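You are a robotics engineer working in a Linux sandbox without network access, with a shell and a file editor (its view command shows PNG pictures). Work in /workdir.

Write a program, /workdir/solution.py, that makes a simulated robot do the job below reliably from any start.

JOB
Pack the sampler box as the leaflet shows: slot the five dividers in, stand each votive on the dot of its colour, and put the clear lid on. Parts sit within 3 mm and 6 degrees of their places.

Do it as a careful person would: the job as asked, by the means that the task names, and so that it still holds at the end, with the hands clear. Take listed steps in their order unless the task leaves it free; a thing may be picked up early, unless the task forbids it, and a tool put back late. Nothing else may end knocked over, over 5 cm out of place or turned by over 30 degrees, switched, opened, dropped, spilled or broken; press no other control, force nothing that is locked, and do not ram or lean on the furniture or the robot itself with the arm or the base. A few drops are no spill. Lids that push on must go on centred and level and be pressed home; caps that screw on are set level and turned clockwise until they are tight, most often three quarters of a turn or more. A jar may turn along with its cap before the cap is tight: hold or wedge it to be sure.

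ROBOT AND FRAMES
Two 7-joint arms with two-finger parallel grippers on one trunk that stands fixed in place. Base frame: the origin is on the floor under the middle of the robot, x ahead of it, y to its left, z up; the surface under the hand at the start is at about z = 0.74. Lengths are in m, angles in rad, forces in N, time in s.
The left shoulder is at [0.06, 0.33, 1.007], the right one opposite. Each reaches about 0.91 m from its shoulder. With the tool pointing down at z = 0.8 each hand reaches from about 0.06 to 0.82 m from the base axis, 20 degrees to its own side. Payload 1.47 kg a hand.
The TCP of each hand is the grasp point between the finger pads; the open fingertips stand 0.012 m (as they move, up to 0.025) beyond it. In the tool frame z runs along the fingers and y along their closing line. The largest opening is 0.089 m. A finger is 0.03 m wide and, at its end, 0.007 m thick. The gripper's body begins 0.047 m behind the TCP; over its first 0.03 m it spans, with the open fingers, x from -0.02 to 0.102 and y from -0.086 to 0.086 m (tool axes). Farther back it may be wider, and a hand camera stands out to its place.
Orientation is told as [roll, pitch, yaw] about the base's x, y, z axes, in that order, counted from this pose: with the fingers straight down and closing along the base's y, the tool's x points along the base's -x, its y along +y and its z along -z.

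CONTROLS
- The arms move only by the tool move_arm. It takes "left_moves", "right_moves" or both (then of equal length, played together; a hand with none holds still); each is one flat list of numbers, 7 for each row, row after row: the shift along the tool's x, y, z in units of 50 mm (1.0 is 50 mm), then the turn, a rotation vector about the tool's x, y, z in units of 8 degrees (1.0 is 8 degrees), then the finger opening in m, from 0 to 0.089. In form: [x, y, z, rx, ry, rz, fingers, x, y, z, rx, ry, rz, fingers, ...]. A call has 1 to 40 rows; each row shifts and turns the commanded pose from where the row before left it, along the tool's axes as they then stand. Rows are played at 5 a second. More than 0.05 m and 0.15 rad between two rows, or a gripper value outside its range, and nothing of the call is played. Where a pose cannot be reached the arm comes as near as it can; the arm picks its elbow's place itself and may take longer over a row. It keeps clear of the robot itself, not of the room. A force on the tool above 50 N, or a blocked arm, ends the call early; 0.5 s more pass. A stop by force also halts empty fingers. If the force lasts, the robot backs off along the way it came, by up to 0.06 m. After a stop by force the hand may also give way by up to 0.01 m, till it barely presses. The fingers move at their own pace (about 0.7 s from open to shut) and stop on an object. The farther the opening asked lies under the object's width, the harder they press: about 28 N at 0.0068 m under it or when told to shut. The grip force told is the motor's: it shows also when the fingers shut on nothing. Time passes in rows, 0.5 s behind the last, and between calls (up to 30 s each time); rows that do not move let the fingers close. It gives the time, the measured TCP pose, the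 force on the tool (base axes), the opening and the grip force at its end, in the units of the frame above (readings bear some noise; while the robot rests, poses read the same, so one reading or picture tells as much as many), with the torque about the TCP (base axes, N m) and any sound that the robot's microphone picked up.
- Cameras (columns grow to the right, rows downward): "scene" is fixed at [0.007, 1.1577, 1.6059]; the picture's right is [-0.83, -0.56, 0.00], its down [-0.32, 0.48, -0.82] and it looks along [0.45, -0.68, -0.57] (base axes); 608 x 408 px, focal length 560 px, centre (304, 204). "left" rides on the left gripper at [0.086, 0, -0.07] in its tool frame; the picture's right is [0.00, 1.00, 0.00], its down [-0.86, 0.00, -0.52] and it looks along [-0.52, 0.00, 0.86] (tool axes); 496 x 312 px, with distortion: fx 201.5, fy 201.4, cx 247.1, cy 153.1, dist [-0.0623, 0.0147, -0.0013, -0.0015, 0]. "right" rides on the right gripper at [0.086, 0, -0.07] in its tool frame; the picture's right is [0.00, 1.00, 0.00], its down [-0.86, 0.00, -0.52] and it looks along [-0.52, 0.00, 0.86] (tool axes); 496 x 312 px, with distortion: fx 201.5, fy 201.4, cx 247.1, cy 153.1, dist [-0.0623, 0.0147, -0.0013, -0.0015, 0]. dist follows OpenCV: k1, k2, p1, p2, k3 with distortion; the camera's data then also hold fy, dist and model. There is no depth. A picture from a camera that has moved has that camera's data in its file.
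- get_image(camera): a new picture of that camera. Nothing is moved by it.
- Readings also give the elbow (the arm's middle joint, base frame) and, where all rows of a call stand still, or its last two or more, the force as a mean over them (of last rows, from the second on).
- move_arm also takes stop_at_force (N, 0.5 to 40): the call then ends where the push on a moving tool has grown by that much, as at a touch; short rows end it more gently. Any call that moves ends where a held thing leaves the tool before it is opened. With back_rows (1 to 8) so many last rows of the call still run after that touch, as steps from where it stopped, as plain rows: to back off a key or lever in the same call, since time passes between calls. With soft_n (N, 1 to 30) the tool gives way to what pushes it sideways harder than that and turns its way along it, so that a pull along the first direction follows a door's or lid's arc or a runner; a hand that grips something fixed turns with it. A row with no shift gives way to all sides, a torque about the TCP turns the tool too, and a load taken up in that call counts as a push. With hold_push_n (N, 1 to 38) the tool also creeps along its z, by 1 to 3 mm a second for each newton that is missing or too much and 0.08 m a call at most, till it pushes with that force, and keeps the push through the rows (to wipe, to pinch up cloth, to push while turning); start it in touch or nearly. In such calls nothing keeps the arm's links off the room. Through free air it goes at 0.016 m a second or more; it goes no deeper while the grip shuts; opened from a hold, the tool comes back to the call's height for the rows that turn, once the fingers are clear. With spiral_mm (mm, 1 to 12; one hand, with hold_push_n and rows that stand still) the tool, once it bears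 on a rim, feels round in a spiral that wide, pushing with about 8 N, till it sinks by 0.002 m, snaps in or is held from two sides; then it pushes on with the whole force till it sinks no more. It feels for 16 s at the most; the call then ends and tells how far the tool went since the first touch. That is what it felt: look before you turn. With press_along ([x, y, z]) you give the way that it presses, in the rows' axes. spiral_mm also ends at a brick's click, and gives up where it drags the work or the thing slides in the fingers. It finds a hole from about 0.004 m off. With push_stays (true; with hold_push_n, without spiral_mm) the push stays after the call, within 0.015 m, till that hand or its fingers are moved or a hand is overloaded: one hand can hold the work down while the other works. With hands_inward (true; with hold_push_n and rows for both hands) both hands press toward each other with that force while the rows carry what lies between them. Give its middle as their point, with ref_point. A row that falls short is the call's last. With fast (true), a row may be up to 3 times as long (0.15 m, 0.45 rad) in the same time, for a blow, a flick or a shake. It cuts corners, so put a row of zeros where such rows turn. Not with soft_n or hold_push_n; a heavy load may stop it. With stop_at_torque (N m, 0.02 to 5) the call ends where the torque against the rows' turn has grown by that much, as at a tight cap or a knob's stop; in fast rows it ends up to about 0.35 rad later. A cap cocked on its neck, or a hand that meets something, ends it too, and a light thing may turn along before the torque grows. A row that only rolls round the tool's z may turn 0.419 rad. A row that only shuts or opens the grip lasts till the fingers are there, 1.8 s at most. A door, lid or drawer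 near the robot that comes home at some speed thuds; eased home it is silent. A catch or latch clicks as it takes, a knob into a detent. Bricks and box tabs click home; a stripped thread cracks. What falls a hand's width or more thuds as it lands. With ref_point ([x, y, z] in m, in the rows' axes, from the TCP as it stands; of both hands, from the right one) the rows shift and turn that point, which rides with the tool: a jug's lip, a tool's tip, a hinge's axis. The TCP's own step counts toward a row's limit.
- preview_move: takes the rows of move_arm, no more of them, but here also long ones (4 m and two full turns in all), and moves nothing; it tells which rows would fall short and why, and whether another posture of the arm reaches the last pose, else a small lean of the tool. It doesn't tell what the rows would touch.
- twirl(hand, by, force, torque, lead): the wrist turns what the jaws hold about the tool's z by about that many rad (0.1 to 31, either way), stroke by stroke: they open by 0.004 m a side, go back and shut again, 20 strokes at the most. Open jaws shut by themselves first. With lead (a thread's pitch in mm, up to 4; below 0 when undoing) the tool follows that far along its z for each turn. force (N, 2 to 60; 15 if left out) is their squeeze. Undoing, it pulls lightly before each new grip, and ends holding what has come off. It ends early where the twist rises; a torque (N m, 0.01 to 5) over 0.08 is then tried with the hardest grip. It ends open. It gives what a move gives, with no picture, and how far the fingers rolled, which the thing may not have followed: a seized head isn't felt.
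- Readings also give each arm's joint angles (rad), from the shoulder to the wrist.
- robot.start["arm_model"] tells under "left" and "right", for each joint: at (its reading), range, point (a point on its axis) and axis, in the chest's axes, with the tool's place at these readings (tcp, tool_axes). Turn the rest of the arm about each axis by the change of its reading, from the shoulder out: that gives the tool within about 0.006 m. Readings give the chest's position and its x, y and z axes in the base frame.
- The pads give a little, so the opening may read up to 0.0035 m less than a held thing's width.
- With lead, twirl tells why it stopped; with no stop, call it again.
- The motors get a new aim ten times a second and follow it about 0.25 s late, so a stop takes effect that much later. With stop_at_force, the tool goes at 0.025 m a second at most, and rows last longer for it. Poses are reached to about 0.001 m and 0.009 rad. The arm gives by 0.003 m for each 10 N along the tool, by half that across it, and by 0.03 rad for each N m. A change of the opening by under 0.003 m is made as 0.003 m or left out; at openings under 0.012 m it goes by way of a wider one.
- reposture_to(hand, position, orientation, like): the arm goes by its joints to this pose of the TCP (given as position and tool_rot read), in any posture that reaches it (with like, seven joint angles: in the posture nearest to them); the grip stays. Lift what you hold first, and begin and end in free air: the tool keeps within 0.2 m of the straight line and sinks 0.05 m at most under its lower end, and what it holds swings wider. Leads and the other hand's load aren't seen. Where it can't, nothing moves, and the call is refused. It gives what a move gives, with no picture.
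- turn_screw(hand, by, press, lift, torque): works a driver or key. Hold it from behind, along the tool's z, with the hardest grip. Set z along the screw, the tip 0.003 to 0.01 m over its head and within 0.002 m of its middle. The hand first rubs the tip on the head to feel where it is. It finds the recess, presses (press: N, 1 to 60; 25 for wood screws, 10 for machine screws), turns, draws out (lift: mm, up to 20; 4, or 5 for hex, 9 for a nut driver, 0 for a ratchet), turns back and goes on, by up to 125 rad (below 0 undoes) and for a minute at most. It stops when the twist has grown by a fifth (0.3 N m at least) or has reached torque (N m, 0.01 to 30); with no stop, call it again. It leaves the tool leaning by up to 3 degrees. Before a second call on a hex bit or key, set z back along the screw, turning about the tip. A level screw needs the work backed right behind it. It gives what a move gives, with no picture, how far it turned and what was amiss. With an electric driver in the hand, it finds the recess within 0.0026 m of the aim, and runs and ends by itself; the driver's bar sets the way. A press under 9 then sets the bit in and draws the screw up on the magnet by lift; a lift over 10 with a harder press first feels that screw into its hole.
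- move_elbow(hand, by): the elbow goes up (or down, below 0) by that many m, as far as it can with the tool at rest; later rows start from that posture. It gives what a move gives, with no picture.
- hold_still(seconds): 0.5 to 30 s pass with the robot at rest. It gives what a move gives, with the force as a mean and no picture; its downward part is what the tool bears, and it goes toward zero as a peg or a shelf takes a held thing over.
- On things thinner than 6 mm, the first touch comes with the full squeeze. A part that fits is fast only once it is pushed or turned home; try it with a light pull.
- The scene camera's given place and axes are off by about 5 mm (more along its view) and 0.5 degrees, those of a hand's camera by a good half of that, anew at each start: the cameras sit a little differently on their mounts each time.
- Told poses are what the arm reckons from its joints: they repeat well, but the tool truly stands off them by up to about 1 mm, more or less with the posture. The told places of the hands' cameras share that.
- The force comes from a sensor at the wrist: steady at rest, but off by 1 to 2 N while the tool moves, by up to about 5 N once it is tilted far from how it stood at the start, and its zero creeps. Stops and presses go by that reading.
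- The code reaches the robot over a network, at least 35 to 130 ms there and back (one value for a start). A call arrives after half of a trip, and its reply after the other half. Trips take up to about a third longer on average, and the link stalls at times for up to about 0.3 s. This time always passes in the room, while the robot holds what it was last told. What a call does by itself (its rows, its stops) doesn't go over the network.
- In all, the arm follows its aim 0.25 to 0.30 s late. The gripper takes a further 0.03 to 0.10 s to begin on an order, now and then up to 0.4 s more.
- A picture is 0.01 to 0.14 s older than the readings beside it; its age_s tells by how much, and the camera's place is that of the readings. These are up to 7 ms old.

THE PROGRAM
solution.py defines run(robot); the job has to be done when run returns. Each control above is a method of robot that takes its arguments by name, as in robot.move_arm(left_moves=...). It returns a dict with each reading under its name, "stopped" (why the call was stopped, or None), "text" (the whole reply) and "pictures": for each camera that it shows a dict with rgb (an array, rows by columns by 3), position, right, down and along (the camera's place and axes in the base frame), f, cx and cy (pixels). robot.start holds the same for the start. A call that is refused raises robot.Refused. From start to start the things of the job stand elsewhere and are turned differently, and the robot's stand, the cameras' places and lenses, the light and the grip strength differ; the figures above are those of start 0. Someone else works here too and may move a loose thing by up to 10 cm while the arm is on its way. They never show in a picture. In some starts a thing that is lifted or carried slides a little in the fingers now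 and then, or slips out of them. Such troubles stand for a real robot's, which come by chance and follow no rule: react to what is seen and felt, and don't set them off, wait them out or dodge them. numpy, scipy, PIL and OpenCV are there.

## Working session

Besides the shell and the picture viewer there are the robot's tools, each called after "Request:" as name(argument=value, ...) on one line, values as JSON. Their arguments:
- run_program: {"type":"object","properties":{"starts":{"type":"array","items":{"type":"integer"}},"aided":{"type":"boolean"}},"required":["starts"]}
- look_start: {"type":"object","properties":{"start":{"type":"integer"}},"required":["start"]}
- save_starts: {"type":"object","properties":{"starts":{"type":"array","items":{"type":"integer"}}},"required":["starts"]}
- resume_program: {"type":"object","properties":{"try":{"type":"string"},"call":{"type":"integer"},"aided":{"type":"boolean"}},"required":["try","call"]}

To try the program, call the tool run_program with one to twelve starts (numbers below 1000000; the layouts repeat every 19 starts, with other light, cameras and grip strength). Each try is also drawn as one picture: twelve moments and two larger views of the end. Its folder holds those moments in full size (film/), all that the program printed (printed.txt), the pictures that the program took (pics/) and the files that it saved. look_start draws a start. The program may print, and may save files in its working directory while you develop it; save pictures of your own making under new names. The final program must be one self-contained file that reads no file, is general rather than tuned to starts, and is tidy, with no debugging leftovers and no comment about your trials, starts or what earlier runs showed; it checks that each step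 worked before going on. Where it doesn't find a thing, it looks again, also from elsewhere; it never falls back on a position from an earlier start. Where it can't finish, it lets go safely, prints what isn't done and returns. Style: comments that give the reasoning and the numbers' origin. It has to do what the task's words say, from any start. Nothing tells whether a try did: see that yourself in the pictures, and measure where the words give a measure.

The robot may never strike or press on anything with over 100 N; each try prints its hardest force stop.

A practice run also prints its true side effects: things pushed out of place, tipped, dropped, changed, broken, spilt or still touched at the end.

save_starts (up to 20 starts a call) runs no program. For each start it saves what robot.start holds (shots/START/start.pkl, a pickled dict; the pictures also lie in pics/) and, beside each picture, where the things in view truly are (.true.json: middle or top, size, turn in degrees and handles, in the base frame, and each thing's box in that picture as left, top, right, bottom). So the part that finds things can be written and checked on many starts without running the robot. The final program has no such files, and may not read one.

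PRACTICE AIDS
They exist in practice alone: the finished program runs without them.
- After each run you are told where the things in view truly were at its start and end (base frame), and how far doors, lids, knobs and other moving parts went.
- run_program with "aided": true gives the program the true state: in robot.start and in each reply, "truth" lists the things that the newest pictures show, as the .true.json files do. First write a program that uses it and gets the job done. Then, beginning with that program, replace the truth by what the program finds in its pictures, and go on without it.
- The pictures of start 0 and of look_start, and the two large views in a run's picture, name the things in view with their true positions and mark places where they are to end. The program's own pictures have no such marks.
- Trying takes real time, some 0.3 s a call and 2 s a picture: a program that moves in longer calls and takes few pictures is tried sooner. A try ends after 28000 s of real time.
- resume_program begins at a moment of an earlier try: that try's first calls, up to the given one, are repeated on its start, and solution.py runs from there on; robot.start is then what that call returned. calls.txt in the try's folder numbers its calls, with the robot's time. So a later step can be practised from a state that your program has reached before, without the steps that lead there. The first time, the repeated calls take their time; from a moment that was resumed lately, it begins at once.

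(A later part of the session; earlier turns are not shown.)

View /workdir/v/s0_scene.png

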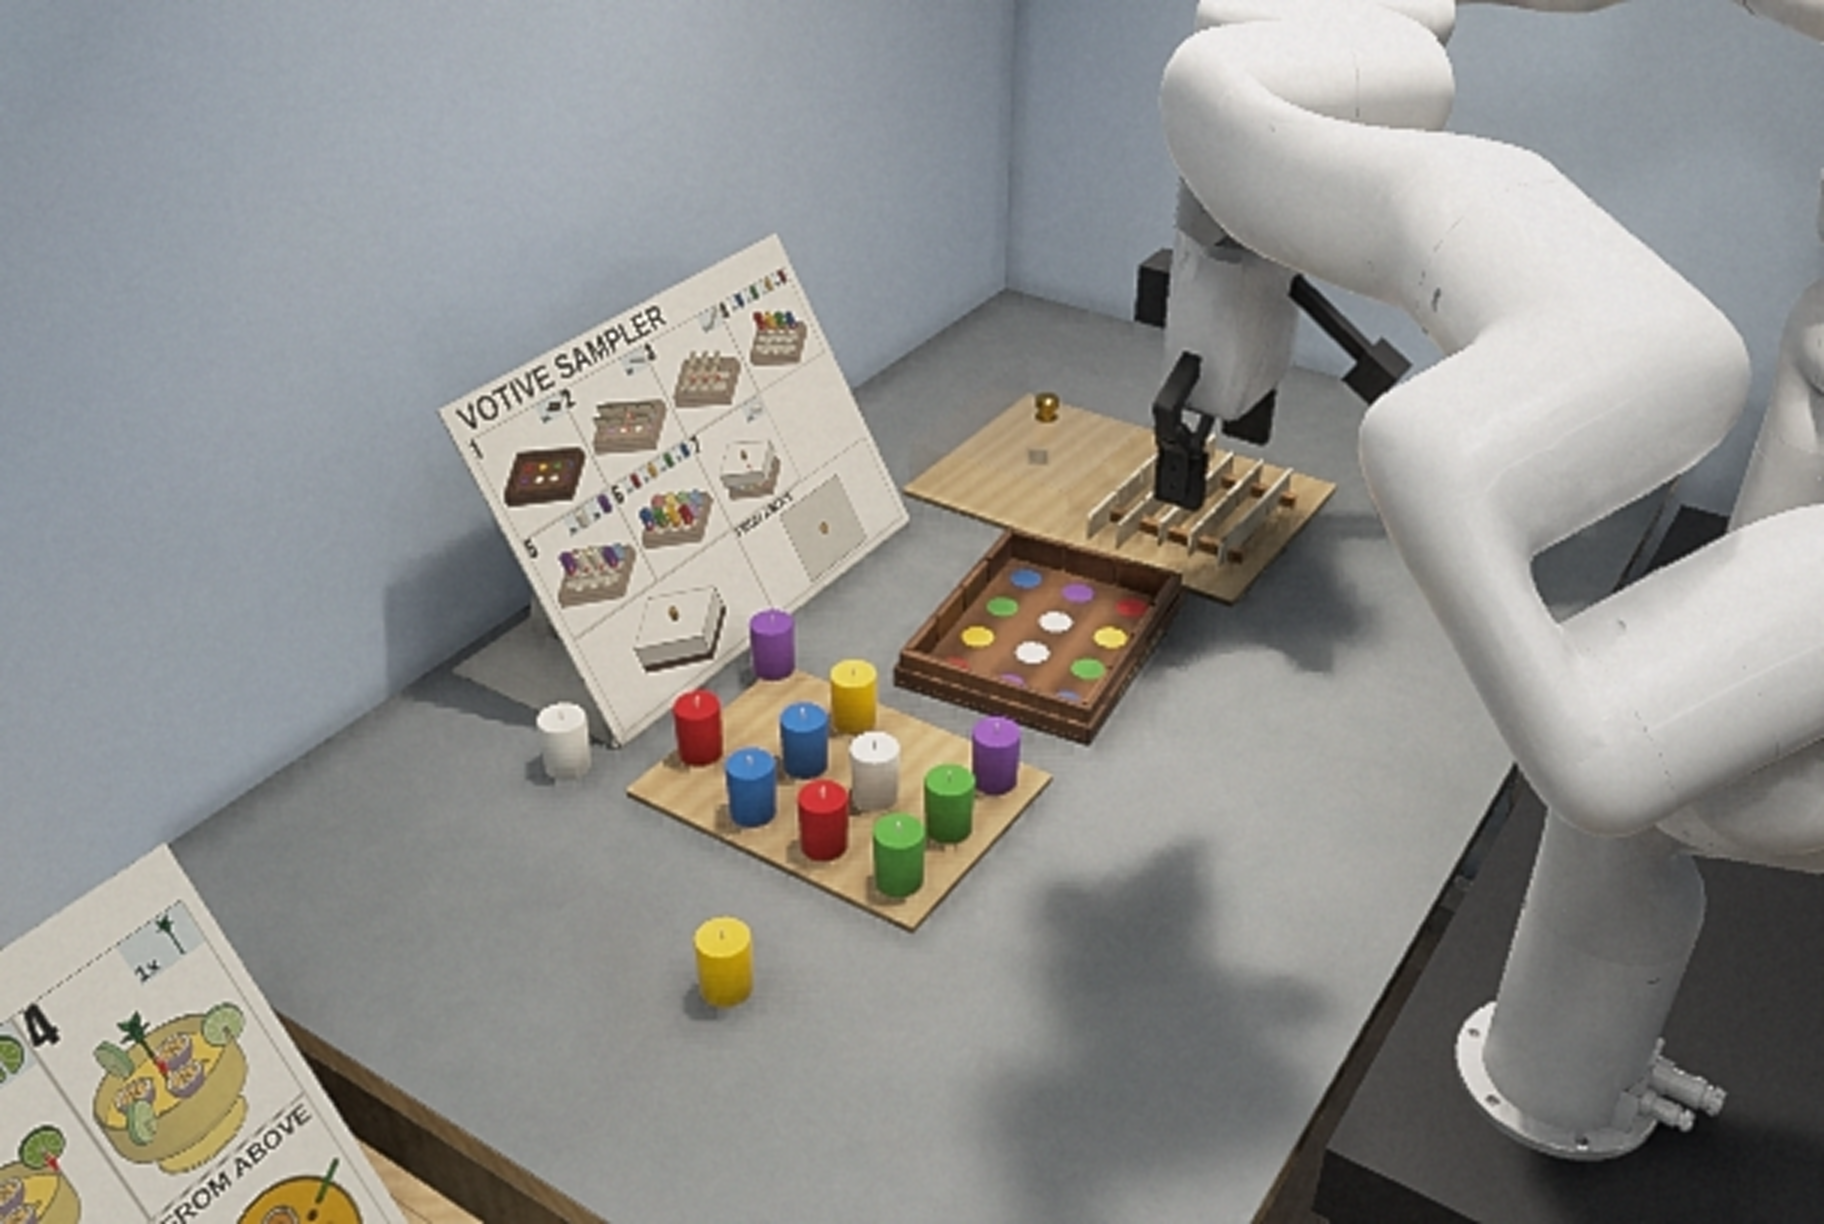

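View /workdir/v/s0_left.png

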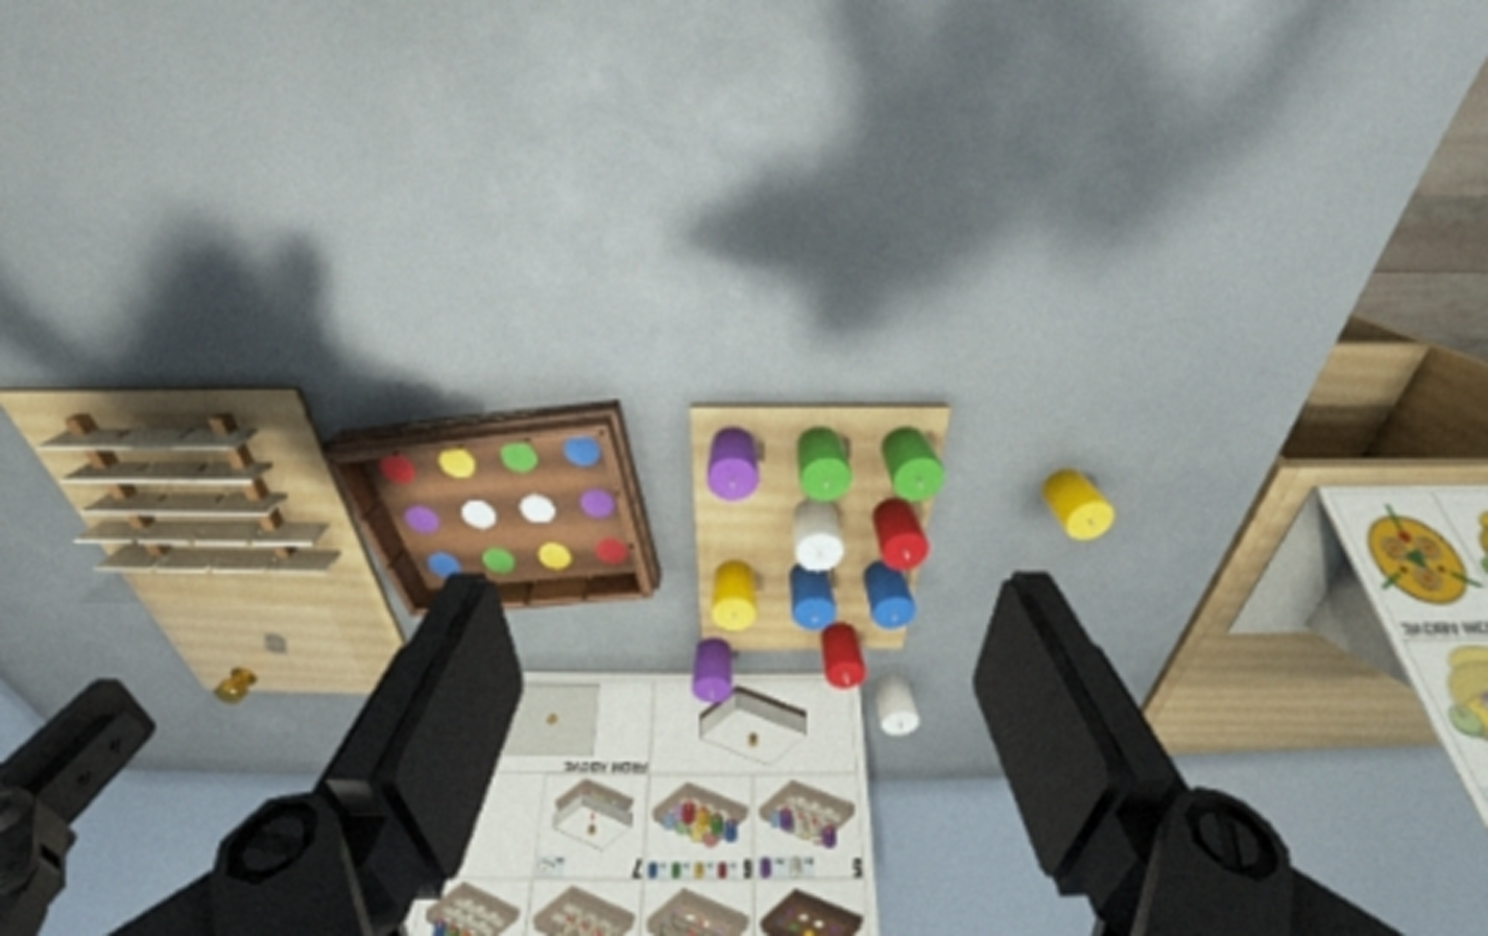

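View /workdir/v/s0_right.png

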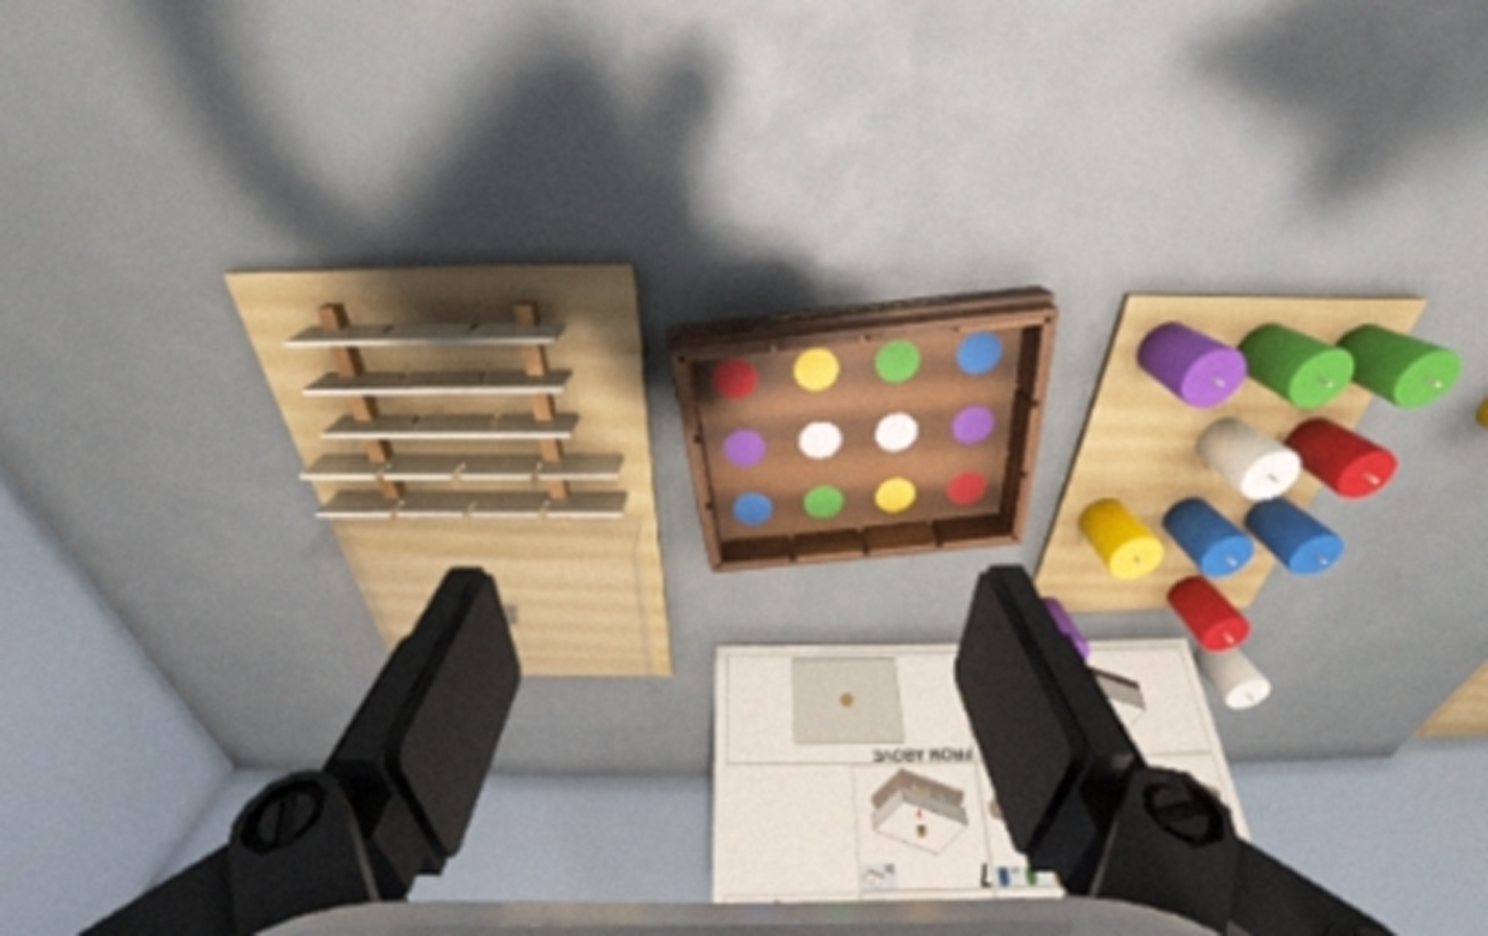

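View /workdir/v/scenes0.png

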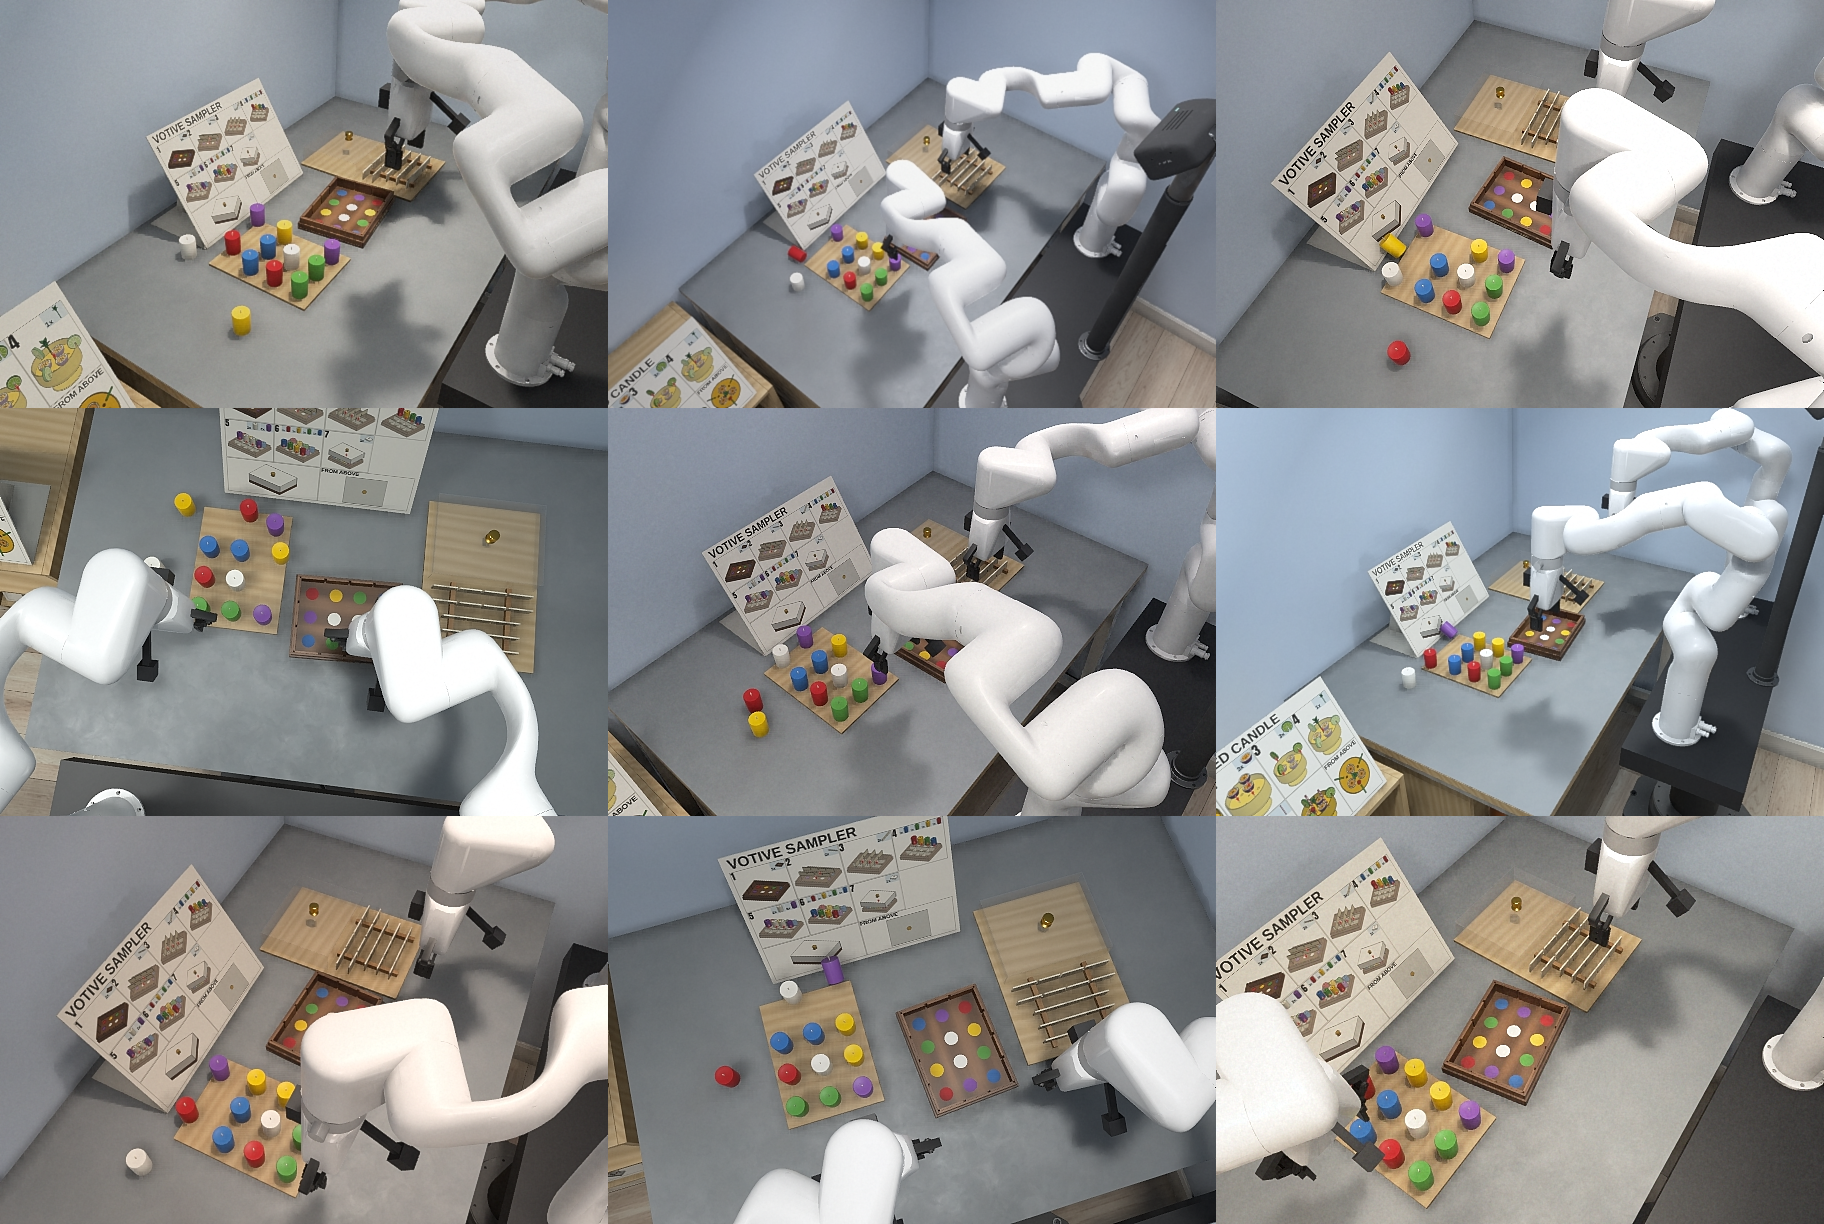

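View /workdir/v/scenes1.png

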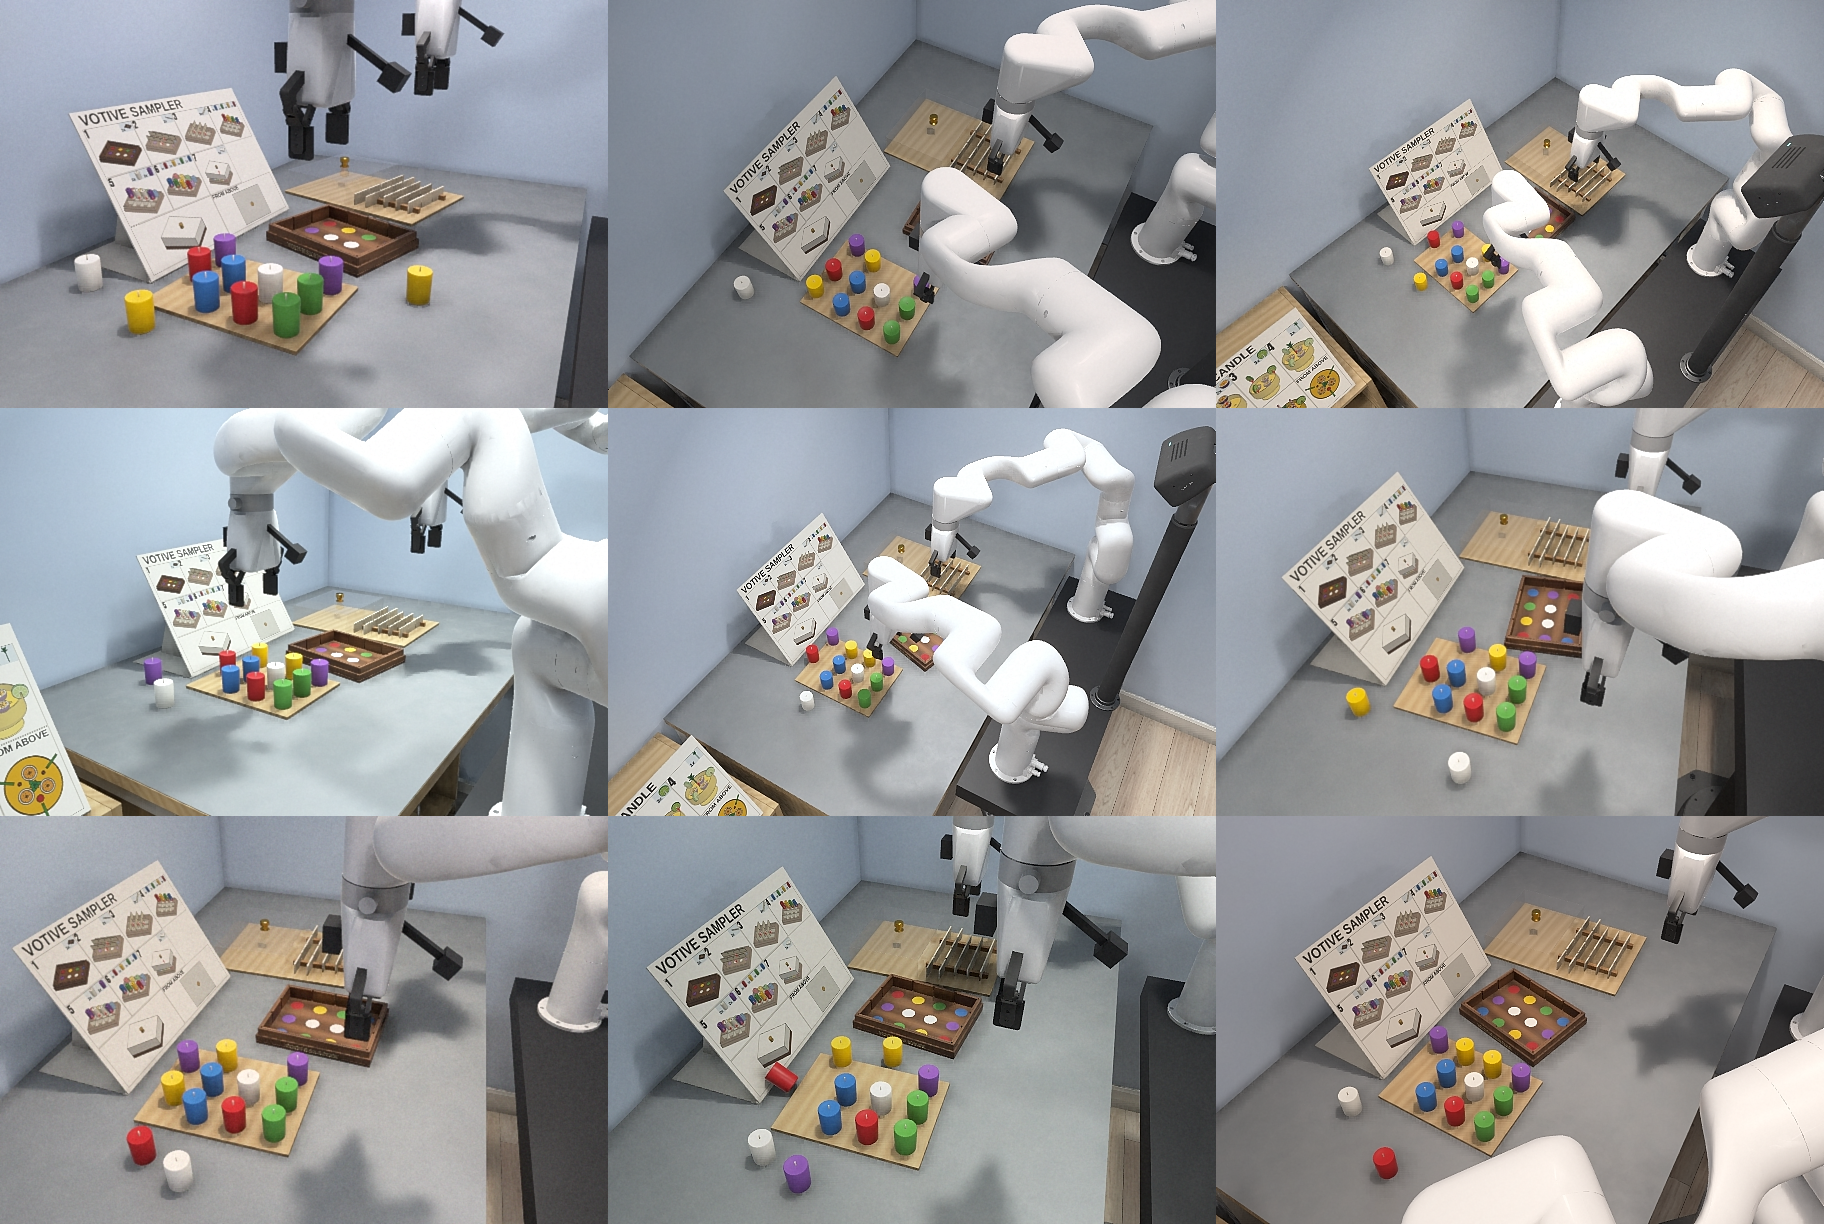

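```bash
cd /workdir; python3 -c "
import json,pickle
for s in range(19):
    seen={}
    for c in ['scene','left','right']:
        for t in json.load(open(f'shots/{s}/pics/000_{c}.true.json'))['things']:
            seen[(t['name'],tuple(t['centre']))]=t
    d=pickle.load(open(f'shots/{s}/start.pkl','rb'))
    print('==',s,'L',d['left_position'],d['left_tool_rot'],'R',d['right_position'],d['right_tool_rot'],'chest',d['chest position'], 'f',d['pictures']['left']['f'],d['pictures']['right']['f'])
    vs=[]
    for k,t in sorted(seen.items()):
        if t['name']=='votive':
            vs.append('(%.3f %.3f %.3f%s)'%(*t['centre'],'' if t['tilt']==0 else ' T%s y%s'%(t['tilt'],t['yaw'])))
        elif t['name'].endswith('divider'): vs.append(t['name'][0]+'(%.3f %.3f %.0f)'%(*t['centre'][:2],t['yaw']))
        else: print('   ',{a:b for a,b in t.items() if a!='box'})
    print('    ',' '.join(vs))
"
```

```text
== 0 L [0.3575, 0.2928, 1.0917] [0.0, 0.0, -0.002] R [0.4625, 0.0134, 1.0342] [0.0, 0.0, 0.0] chest [-0.0002, 0.0, 1.007] f 201.5 201.5
    {'name': 'sampler box', 'centre': [0.575, 0.094, 0.757], 'size': [0.232, 0.18, 0.035], 'yaw': -83.0, 'tilt': 0, 'foot_top_z': [0.74, 0.775]}
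     l(0.588 -0.173 -90) l(0.619 -0.173 -90) s(0.495 -0.173 -90) s(0.526 -0.173 -90) s(0.557 -0.173 -90) (0.510 0.286 0.773) (0.510 0.353 0.773) (0.510 0.420 0.773) (0.577 0.353 0.773) (0.577 0.420 0.773) (0.644 0.286 0.773) (0.644 0.353 0.773) (0.644 0.420 0.773) (0.742 0.265 0.773) (0.806 0.451 0.765)
== 1 L [0.4168, 0.2035, 1.0338] [0.0, -0.002, 0.002] R [0.4808, -0.1252, 1.0305] [0.0, -0.002, 0.0] chest [0.0001, 0.0001, 1.0072] f 201.5 201.5
    {'name': 'sampler box', 'centre': [0.512, -0.029, 0.757], 'size': [0.232, 0.18, 0.035], 'yaw': -89.0, 'tilt': 0, 'foot_top_z': [0.74, 0.775]}
     l(0.589 -0.320 -92) l(0.620 -0.321 -92) s(0.496 -0.317 -92) s(0.527 -0.318 -92) s(0.558 -0.319 -92) (0.509 0.136 0.773) (0.509 0.203 0.773) (0.509 0.270 0.773) (0.576 0.203 0.773) (0.576 0.270 0.773) (0.643 0.136 0.773) (0.643 0.203 0.773) (0.643 0.270 0.773) (0.704 0.367 0.765) (0.728 0.161 0.773)
== 2 L [0.4106, 0.2141, 1.0921] [0.0, 0.0, 0.002] R [0.4465, -0.1215, 1.0519] [0.0, 0.0, 0.0] chest [-0.0, -0.0, 1.0069] f 201.5 201.5
    {'name': 'sampler box', 'centre': [0.586, -0.048, 0.757], 'size': [0.232, 0.18, 0.035], 'yaw': 175.0, 'tilt': 0, 'foot_top_z': [0.74, 0.775]}
     l(0.638 -0.323 -90) l(0.669 -0.323 -90) s(0.545 -0.323 -90) s(0.576 -0.323 -90) s(0.607 -0.323 -90) (0.560 0.136 0.773) (0.560 0.203 0.773) (0.560 0.270 0.773) (0.627 0.203 0.773) (0.627 0.270 0.773) (0.694 0.203 0.773) (0.694 0.270 0.773) (0.776 0.125 0.773) (0.779 0.263 0.773) (0.819 0.199 0.769 T47 y-85.0)
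== 3 L [0.4462, 0.2113, 1.0086] [0.002, 0.003, 0.0] R [0.4451, -0.1264, 1.0055] [-0.002, -0.002, 0.0] chest [0.0, -0.0002, 1.007] f 201.5 201.5
    {'name': 'sampler box', 'centre': [0.525, -0.091, 0.757], 'size': [0.232, 0.18, 0.035], 'yaw': -88.0, 'tilt': 0, 'foot_top_z': [0.74, 0.775]}
     l(0.588 -0.373 -90) l(0.619 -0.373 -90) s(0.495 -0.373 -90) s(0.526 -0.373 -90) s(0.557 -0.373 -90) (0.510 0.086 0.773) (0.510 0.153 0.773) (0.510 0.220 0.773) (0.577 0.153 0.773) (0.577 0.220 0.773) (0.585 0.333 0.765) (0.644 0.153 0.773) (0.644 0.220 0.773) (0.648 0.066 0.773) (0.711 0.086 0.773)
== 4 L [0.4453, 0.2958, 0.9951] [0.002, -0.002, 0.0] R [0.4618, -0.0336, 0.9916] [0.0, 0.0, 0.0] chest [0.0, -0.0, 1.0071] f 201.5 201.5
    {'name': 'sampler box', 'centre': [0.551, 0.057, 0.757], 'size': [0.232, 0.18, 0.035], 'yaw': 3.0, 'tilt': 0, 'foot_top_z': [0.74, 0.775]}
     l(0.638 -0.223 -90) l(0.669 -0.223 -90) s(0.545 -0.223 -90) s(0.576 -0.223 -90) s(0.607 -0.223 -90) (0.560 0.236 0.773) (0.560 0.303 0.773) (0.560 0.370 0.773) (0.627 0.303 0.773) (0.627 0.370 0.773) (0.694 0.236 0.773) (0.694 0.303 0.773) (0.694 0.370 0.773) (0.780 0.350 0.773) (0.782 0.270 0.773)
== 5 L [0.4109, 0.4077, 1.0229] [0.0, 0.0, 0.002] R [0.3898, -0.0334, 1.0705] [0.001, -0.002, 0.0] chest [-0.0001, 0.0, 1.007] f 201.5 201.5
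    {'name': 'sampler box', 'centre': [0.546, 0.109, 0.757], 'size': [0.232, 0.18, 0.035], 'yaw': 94.0, 'tilt': 0, 'foot_top_z': [0.74, 0.775]}
     l(0.638 -0.173 -90) l(0.669 -0.173 -90) s(0.545 -0.173 -90) s(0.576 -0.173 -90) s(0.607 -0.173 -90) (0.559 0.286 0.773) (0.559 0.353 0.773) (0.559 0.420 0.773) (0.626 0.353 0.773) (0.626 0.420 0.773) (0.693 0.286 0.773) (0.693 0.353 0.773) (0.693 0.420 0.773) (0.780 0.526 0.765) (0.818 0.275 0.768 T54 y21.0)
== 6 L [0.477, 0.3875, 1.0352] [-0.002, 0.001, 0.0] R [0.4606, -0.0469, 0.9926] [0.0, 0.0, 0.0] chest [-0.0001, -0.0, 1.0071] f 201.5 201.5
    {'name': 'sampler box', 'centre': [0.626, 0.035, 0.757], 'size': [0.232, 0.18, 0.035], 'yaw': -94.0, 'tilt': 0, 'foot_top_z': [0.74, 0.775]}
     l(0.639 -0.228 -90) l(0.670 -0.228 -90) s(0.546 -0.227 -90) s(0.577 -0.228 -90) s(0.608 -0.228 -90) (0.559 0.236 0.773) (0.559 0.303 0.773) (0.559 0.370 0.773) (0.626 0.303 0.773) (0.626 0.370 0.773) (0.693 0.236 0.773) (0.693 0.303 0.773) (0.693 0.370 0.773) (0.779 0.240 0.773) (0.817 0.474 0.765)
== 7 L [0.4032, 0.2263, 1.0679] [0.0, -0.002, 0.0] R [0.45, -0.1073, 0.9862] [0.0, 0.0, 0.002] chest [-0.0001, -0.0001, 1.007] f 201.5 201.5
    {'name': 'sampler box', 'centre': [0.584, 0.034, 0.757], 'size': [0.232, 0.18, 0.035], 'yaw': -176.0, 'tilt': 0, 'foot_top_z': [0.74, 0.775]}
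     l(0.638 -0.223 -90) l(0.669 -0.223 -90) s(0.545 -0.223 -90) s(0.576 -0.223 -90) s(0.607 -0.223 -90) (0.559 0.236 0.773) (0.559 0.303 0.773) (0.559 0.370 0.773) (0.626 0.303 0.773) (0.626 0.370 0.773) (0.693 0.236 0.773) (0.693 0.303 0.773) (0.693 0.370 0.773) (0.793 0.327 0.773) (0.818 0.232 0.769 T49 y0.0)
== 8 L [0.5617, 0.3359, 0.9969] [0.0, -0.002, 0.002] R [0.4307, -0.1692, 1.0599] [-0.002, -0.002, 0.002] chest [-0.0, 0.0001, 1.007] f 201.5 201.5
    {'name': 'sampler box', 'centre': [0.555, -0.045, 0.757], 'size': [0.232, 0.18, 0.035], 'yaw': -79.0, 'tilt': 0, 'foot_top_z': [0.74, 0.775]}
     l(0.588 -0.323 -90) l(0.619 -0.323 -90) s(0.495 -0.323 -90) s(0.526 -0.323 -90) s(0.557 -0.323 -90) (0.509 0.136 0.773) (0.509 0.203 0.773) (0.509 0.270 0.773) (0.576 0.203 0.773) (0.576 0.270 0.773) (0.643 0.203 0.773) (0.643 0.270 0.773) (0.646 0.126 0.773) (0.710 0.136 0.773) (0.740 0.296 0.773)
== 9 L [0.484, 0.2251, 1.003] [0.0, -0.002, 0.001] R [0.4458, -0.1239, 1.0401] [0.0, 0.0, 0.0] chest [0.0, -0.0001, 1.0069] f 201.5 201.5
    {'name': 'sampler box', 'centre': [0.58, -0.055, 0.757], 'size': [0.232, 0.18, 0.035], 'yaw': 163.0, 'tilt': 0, 'foot_top_z': [0.74, 0.775]}
     l(0.589 -0.358 -102) l(0.620 -0.364 -102) s(0.498 -0.338 -102) s(0.529 -0.345 -102) s(0.559 -0.351 -102) (0.510 0.136 0.773) (0.510 0.203 0.773) (0.510 0.270 0.773) (0.577 0.203 0.773) (0.577 0.270 0.773) (0.644 0.203 0.773) (0.644 0.270 0.773) (0.697 0.348 0.765) (0.711 0.136 0.773) (0.858 0.298 0.765)
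== 10 L [0.4307, 0.1703, 1.0223] [0.0, 0.0, 0.002] R [0.4415, -0.1394, 1.058] [0.0, 0.0, 0.0] chest [-0.0001, -0.0, 1.0071] f 201.5 201.5
    {'name': 'sampler box', 'centre': [0.522, -0.132, 0.757], 'size': [0.232, 0.18, 0.035], 'yaw': 3.0, 'tilt': 0, 'foot_top_z': [0.74, 0.775]}
     l(0.588 -0.373 -90) l(0.619 -0.373 -90) s(0.495 -0.373 -90) s(0.526 -0.373 -90) s(0.557 -0.373 -90) (0.509 0.086 0.773) (0.509 0.153 0.773) (0.509 0.220 0.773) (0.576 0.153 0.773) (0.576 0.220 0.773) (0.643 0.086 0.773) (0.643 0.153 0.773) (0.643 0.220 0.773) (0.701 0.068 0.773) (0.870 0.295 0.765)
== 11 L [0.4106, 0.212, 1.0458] [0.0, 0.0, -0.002] R [0.4431, -0.1348, 1.0569] [0.002, -0.002, 0.0] chest [-0.0001, 0.0, 1.0071] f 201.5 201.5
    {'name': 'sampler box', 'centre': [0.558, -0.056, 0.757], 'size': [0.232, 0.18, 0.035], 'yaw': -90.0, 'tilt': 0, 'foot_top_z': [0.74, 0.775]}
     l(0.588 -0.323 -90) l(0.619 -0.323 -90) s(0.495 -0.323 -90) s(0.526 -0.323 -90) s(0.557 -0.323 -90) (0.510 0.136 0.773) (0.510 0.203 0.773) (0.510 0.270 0.773) (0.577 0.203 0.773) (0.577 0.270 0.773) (0.644 0.203 0.773) (0.644 0.270 0.773) (0.658 0.344 0.765) (0.711 0.136 0.773) (0.805 0.355 0.765)
== 12 L [0.5839, 0.2732, 0.9836] [0.0, 0.0, 0.002] R [0.4335, -0.1617, 1.0293] [0.0, 0.0, 0.002] chest [-0.0001, -0.0001, 1.0072] f 201.5 201.5
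    {'name': 'sampler box', 'centre': [0.596, -0.088, 0.757], 'size': [0.232, 0.18, 0.035], 'yaw': -10.0, 'tilt': 0, 'foot_top_z': [0.74, 0.775]}
     l(0.638 -0.373 -90) l(0.669 -0.373 -90) s(0.545 -0.373 -90) s(0.576 -0.373 -90) s(0.607 -0.373 -90) (0.559 0.086 0.773) (0.559 0.153 0.773) (0.559 0.220 0.773) (0.626 0.153 0.773) (0.626 0.220 0.773) (0.693 0.153 0.773) (0.693 0.220 0.773) (0.732 0.073 0.773) (0.769 0.335 0.765) (0.877 0.268 0.765)
== 13 L [0.4637, 0.3068, 0.9882] [0.002, 0.0, -0.002] R [0.4622, -0.0162, 1.0203] [0.0, 0.0, 0.002] chest [-0.0001, -0.0001, 1.0069] f 201.5 201.5
    {'name': 'sampler box', 'centre': [0.497, 0.058, 0.757], 'size': [0.232, 0.18, 0.035], 'yaw': 163.0, 'tilt': 0, 'foot_top_z': [0.74, 0.775]}
     l(0.588 -0.223 -90) l(0.619 -0.223 -90) s(0.495 -0.223 -90) s(0.526 -0.223 -90) s(0.557 -0.223 -90) (0.509 0.236 0.773) (0.509 0.303 0.773) (0.509 0.370 0.773) (0.576 0.303 0.773) (0.576 0.370 0.773) (0.643 0.236 0.773) (0.643 0.303 0.773) (0.643 0.370 0.773) (0.654 0.455 0.765) (0.726 0.220 0.773)
== 14 L [0.4522, 0.2388, 0.9996] [0.007, 0.0, 0.002] R [0.4601, -0.191, 1.0106] [0.002, 0.0, 0.0] chest [0.0001, -0.0, 1.007] f 201.5 201.5
    {'name': 'sampler box', 'centre': [0.612, -0.098, 0.757], 'size': [0.232, 0.18, 0.035], 'yaw': -81.0, 'tilt': 0, 'foot_top_z': [0.74, 0.775]}
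     l(0.688 -0.373 -90) l(0.719 -0.373 -90) s(0.595 -0.373 -90) s(0.626 -0.373 -90) s(0.657 -0.373 -90) (0.609 0.086 0.773) (0.609 0.153 0.773) (0.609 0.220 0.773) (0.654 0.340 0.765) (0.676 0.153 0.773) (0.676 0.220 0.773) (0.743 0.153 0.773) (0.743 0.220 0.773) (0.760 0.059 0.773) (0.904 0.276 0.765)
== 15 L [0.4353, 0.1555, 1.0066] [0.0, 0.003, 0.002] R [0.4259, -0.1827, 1.0538] [0.0, -0.004, 0.002] chest [0.0001, -0.0, 1.0071] f 201.5 201.5
    {'name': 'sampler box', 'centre': [0.552, -0.137, 0.757], 'size': [0.232, 0.18, 0.035], 'yaw': 177.0, 'tilt': 0, 'foot_top_z': [0.74, 0.775]}
     l(0.638 -0.423 -90) l(0.669 -0.423 -90) s(0.545 -0.423 -90) s(0.576 -0.423 -90) s(0.607 -0.423 -90) (0.559 0.036 0.773) (0.559 0.103 0.773) (0.559 0.170 0.773) (0.626 0.103 0.773) (0.626 0.170 0.773) (0.666 0.290 0.765) (0.693 0.036 0.773) (0.693 0.103 0.773) (0.693 0.170 0.773) (0.760 0.057 0.773)
== 16 L [0.4157, 0.2042, 1.0853] [0.0, 0.0, 0.002] R [0.5744, -0.217, 0.9906] [0.0, 0.0, 0.002] chest [-0.0, -0.0001, 1.0068] f 201.5 201.5
    {'name': 'sampler box', 'centre': [0.639, -0.119, 0.757], 'size': [0.232, 0.18, 0.035], 'yaw': 174.0, 'tilt': 0, 'foot_top_z': [0.74, 0.775]}
     l(0.638 -0.373 -90) l(0.669 -0.373 -90) s(0.545 -0.373 -90) s(0.576 -0.373 -90) s(0.607 -0.373 -90) (0.551 0.220 0.773) (0.553 0.153 0.773) (0.554 0.086 0.773) (0.618 0.221 0.773) (0.620 0.154 0.773) (0.685 0.223 0.773) (0.687 0.156 0.773) (0.687 0.335 0.765) (0.736 0.067 0.773) (0.766 0.309 0.765)
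== 17 L [0.3319, 0.6238, 1.0125] [0.0, 0.0, 0.0] R [0.3762, -0.1086, 1.0694] [0.0, 0.0, 0.002] chest [-0.0002, -0.0, 1.007] f 201.5 201.5
    {'name': 'sampler box', 'centre': [0.656, -0.037, 0.757], 'size': [0.232, 0.18, 0.035], 'yaw': 167.0, 'tilt': 0, 'foot_top_z': [0.74, 0.775]}
     l(0.639 -0.327 -86) l(0.670 -0.325 -86) s(0.546 -0.334 -86) s(0.577 -0.332 -86) s(0.608 -0.330 -86) (0.559 0.136 0.773) (0.559 0.203 0.773) (0.559 0.270 0.773) (0.626 0.203 0.773) (0.626 0.270 0.773) (0.693 0.136 0.773) (0.693 0.203 0.773) (0.693 0.270 0.773) (0.760 0.136 0.773) (0.818 0.350 0.765)
== 18 L [0.4506, 0.2413, 0.992] [-0.003, -0.002, 0.003] R [0.361, -0.5945, 1.0008] [0.0, 0.0, -0.002] chest [-0.0001, 0.0001, 1.0068] f 201.5 201.5
    {'name': 'sampler box', 'centre': [0.656, -0.057, 0.757], 'size': [0.232, 0.18, 0.035], 'yaw': 174.0, 'tilt': 0, 'foot_top_z': [0.74, 0.775]}
     l(0.638 -0.323 -90) l(0.669 -0.323 -90) s(0.545 -0.323 -90) s(0.576 -0.323 -90) s(0.607 -0.323 -90) (0.559 0.136 0.773) (0.559 0.203 0.773) (0.559 0.270 0.773) (0.626 0.203 0.773) (0.626 0.270 0.773) (0.693 0.136 0.773) (0.693 0.203 0.773) (0.693 0.270 0.773) (0.788 0.142 0.773) (0.856 0.316 0.765)
```

Request:
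look_start(start=7)

```text
time_s: 0.0
left_position: [0.4032, 0.2263, 1.0679]
left_tool_rot: [0.0, -0.002, 0.0]
left_force: [0.0, 0.0, 0.0]
left_wrist_torque: [0.0, 0.0, 0.0]
left_grip_width: 0.0888
left_grip_force: 0.1
left_joint angles: [1.351, -0.642, -0.77, 2.129, -0.431, 1.51, -2.423]
left_elbow: [0.0641, 0.4799, 1.2642]
right_position: [0.45, -0.1073, 0.9862]
right_tool_rot: [0.0, 0.0, 0.002]
right_force: [0.0, 0.0, 0.0]
right_wrist_torque: [0.0, 0.0, 0.0]
right_grip_width: 0.0888
right_grip_force: 0.0
right_joint angles: [0.503, -0.08, 0.016, 2.073, 0.002, 1.147, -2.625]
right_elbow: [0.0849, -0.3149, 1.303]
chest position: [-0.0001, -0.0001, 1.007]
chest axes: [[1.0, 0.0004, 0.0], [-0.0004, 1.0, 0.0], [0.0, 0.0, 1.0]]
pictures: runs/002_start7/pics/000_scene.png, runs/002_start7/pics/000_right.png, runs/002_start7/pics/000_left.png
```

Request:
look_start(start=1)

```text
time_s: 0.0
left_position: [0.4168, 0.2035, 1.0338]
left_tool_rot: [0.0, -0.002, 0.002]
left_force: [0.0, 0.0, 0.0]
left_wrist_torque: [0.0, 0.0, 0.0]
left_grip_width: 0.0889
left_grip_force: 0.0
left_joint angles: [0.668, -0.356, -0.281, 2.19, -0.099, 1.295, -2.707]
left_elbow: [0.0259, 0.3751, 1.2991]
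right_position: [0.4808, -0.1252, 1.0305]
right_tool_rot: [0.0, -0.002, 0.0]
right_force: [0.0, 0.0, 0.0]
right_wrist_torque: [0.0, 0.0, 0.0]
right_grip_width: 0.0889
right_grip_force: 0.0
right_joint angles: [0.368, -0.038, 0.082, 1.901, 0.003, 1.278, -2.691]
right_elbow: [0.097, -0.3111, 1.3018]
chest position: [0.0001, 0.0001, 1.0072]
chest axes: [[1.0, 0.0004, 0.0], [-0.0004, 1.0, 0.0], [0.0, 0.0, 1.0]]
pictures: runs/003_start1/pics/000_scene.png, runs/003_start1/pics/000_right.png, runs/003_start1/pics/000_left.png
```

View /workdir/runs/002_start7/pics/000_scene.png

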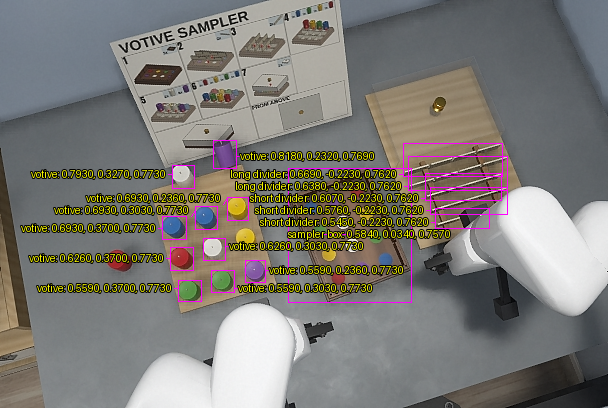

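```bash
cd /workdir; python3 -c "
import cv2, numpy as np
for s in [7,9,16]:
    im=cv2.imread(f'shots/{s}/pics/000_scene.png'); cv2.imwrite(f'v/s{s}_scene.png', cv2.resize(im,None,fx=3,fy=3,interpolation=cv2.INTER_CUBIC))
ims=[cv2.imread(f'shots/{s}/pics/000_left.png') for s in range(19)]+[cv2.imread(f'shots/18/pics/000_right.png')]
cv2.imwrite(f'v/lefts.png', np.vstack([np.hstack(ims[i*4:i*4+4]) for i in range(5)]))
"
```

```text
(no output)
```

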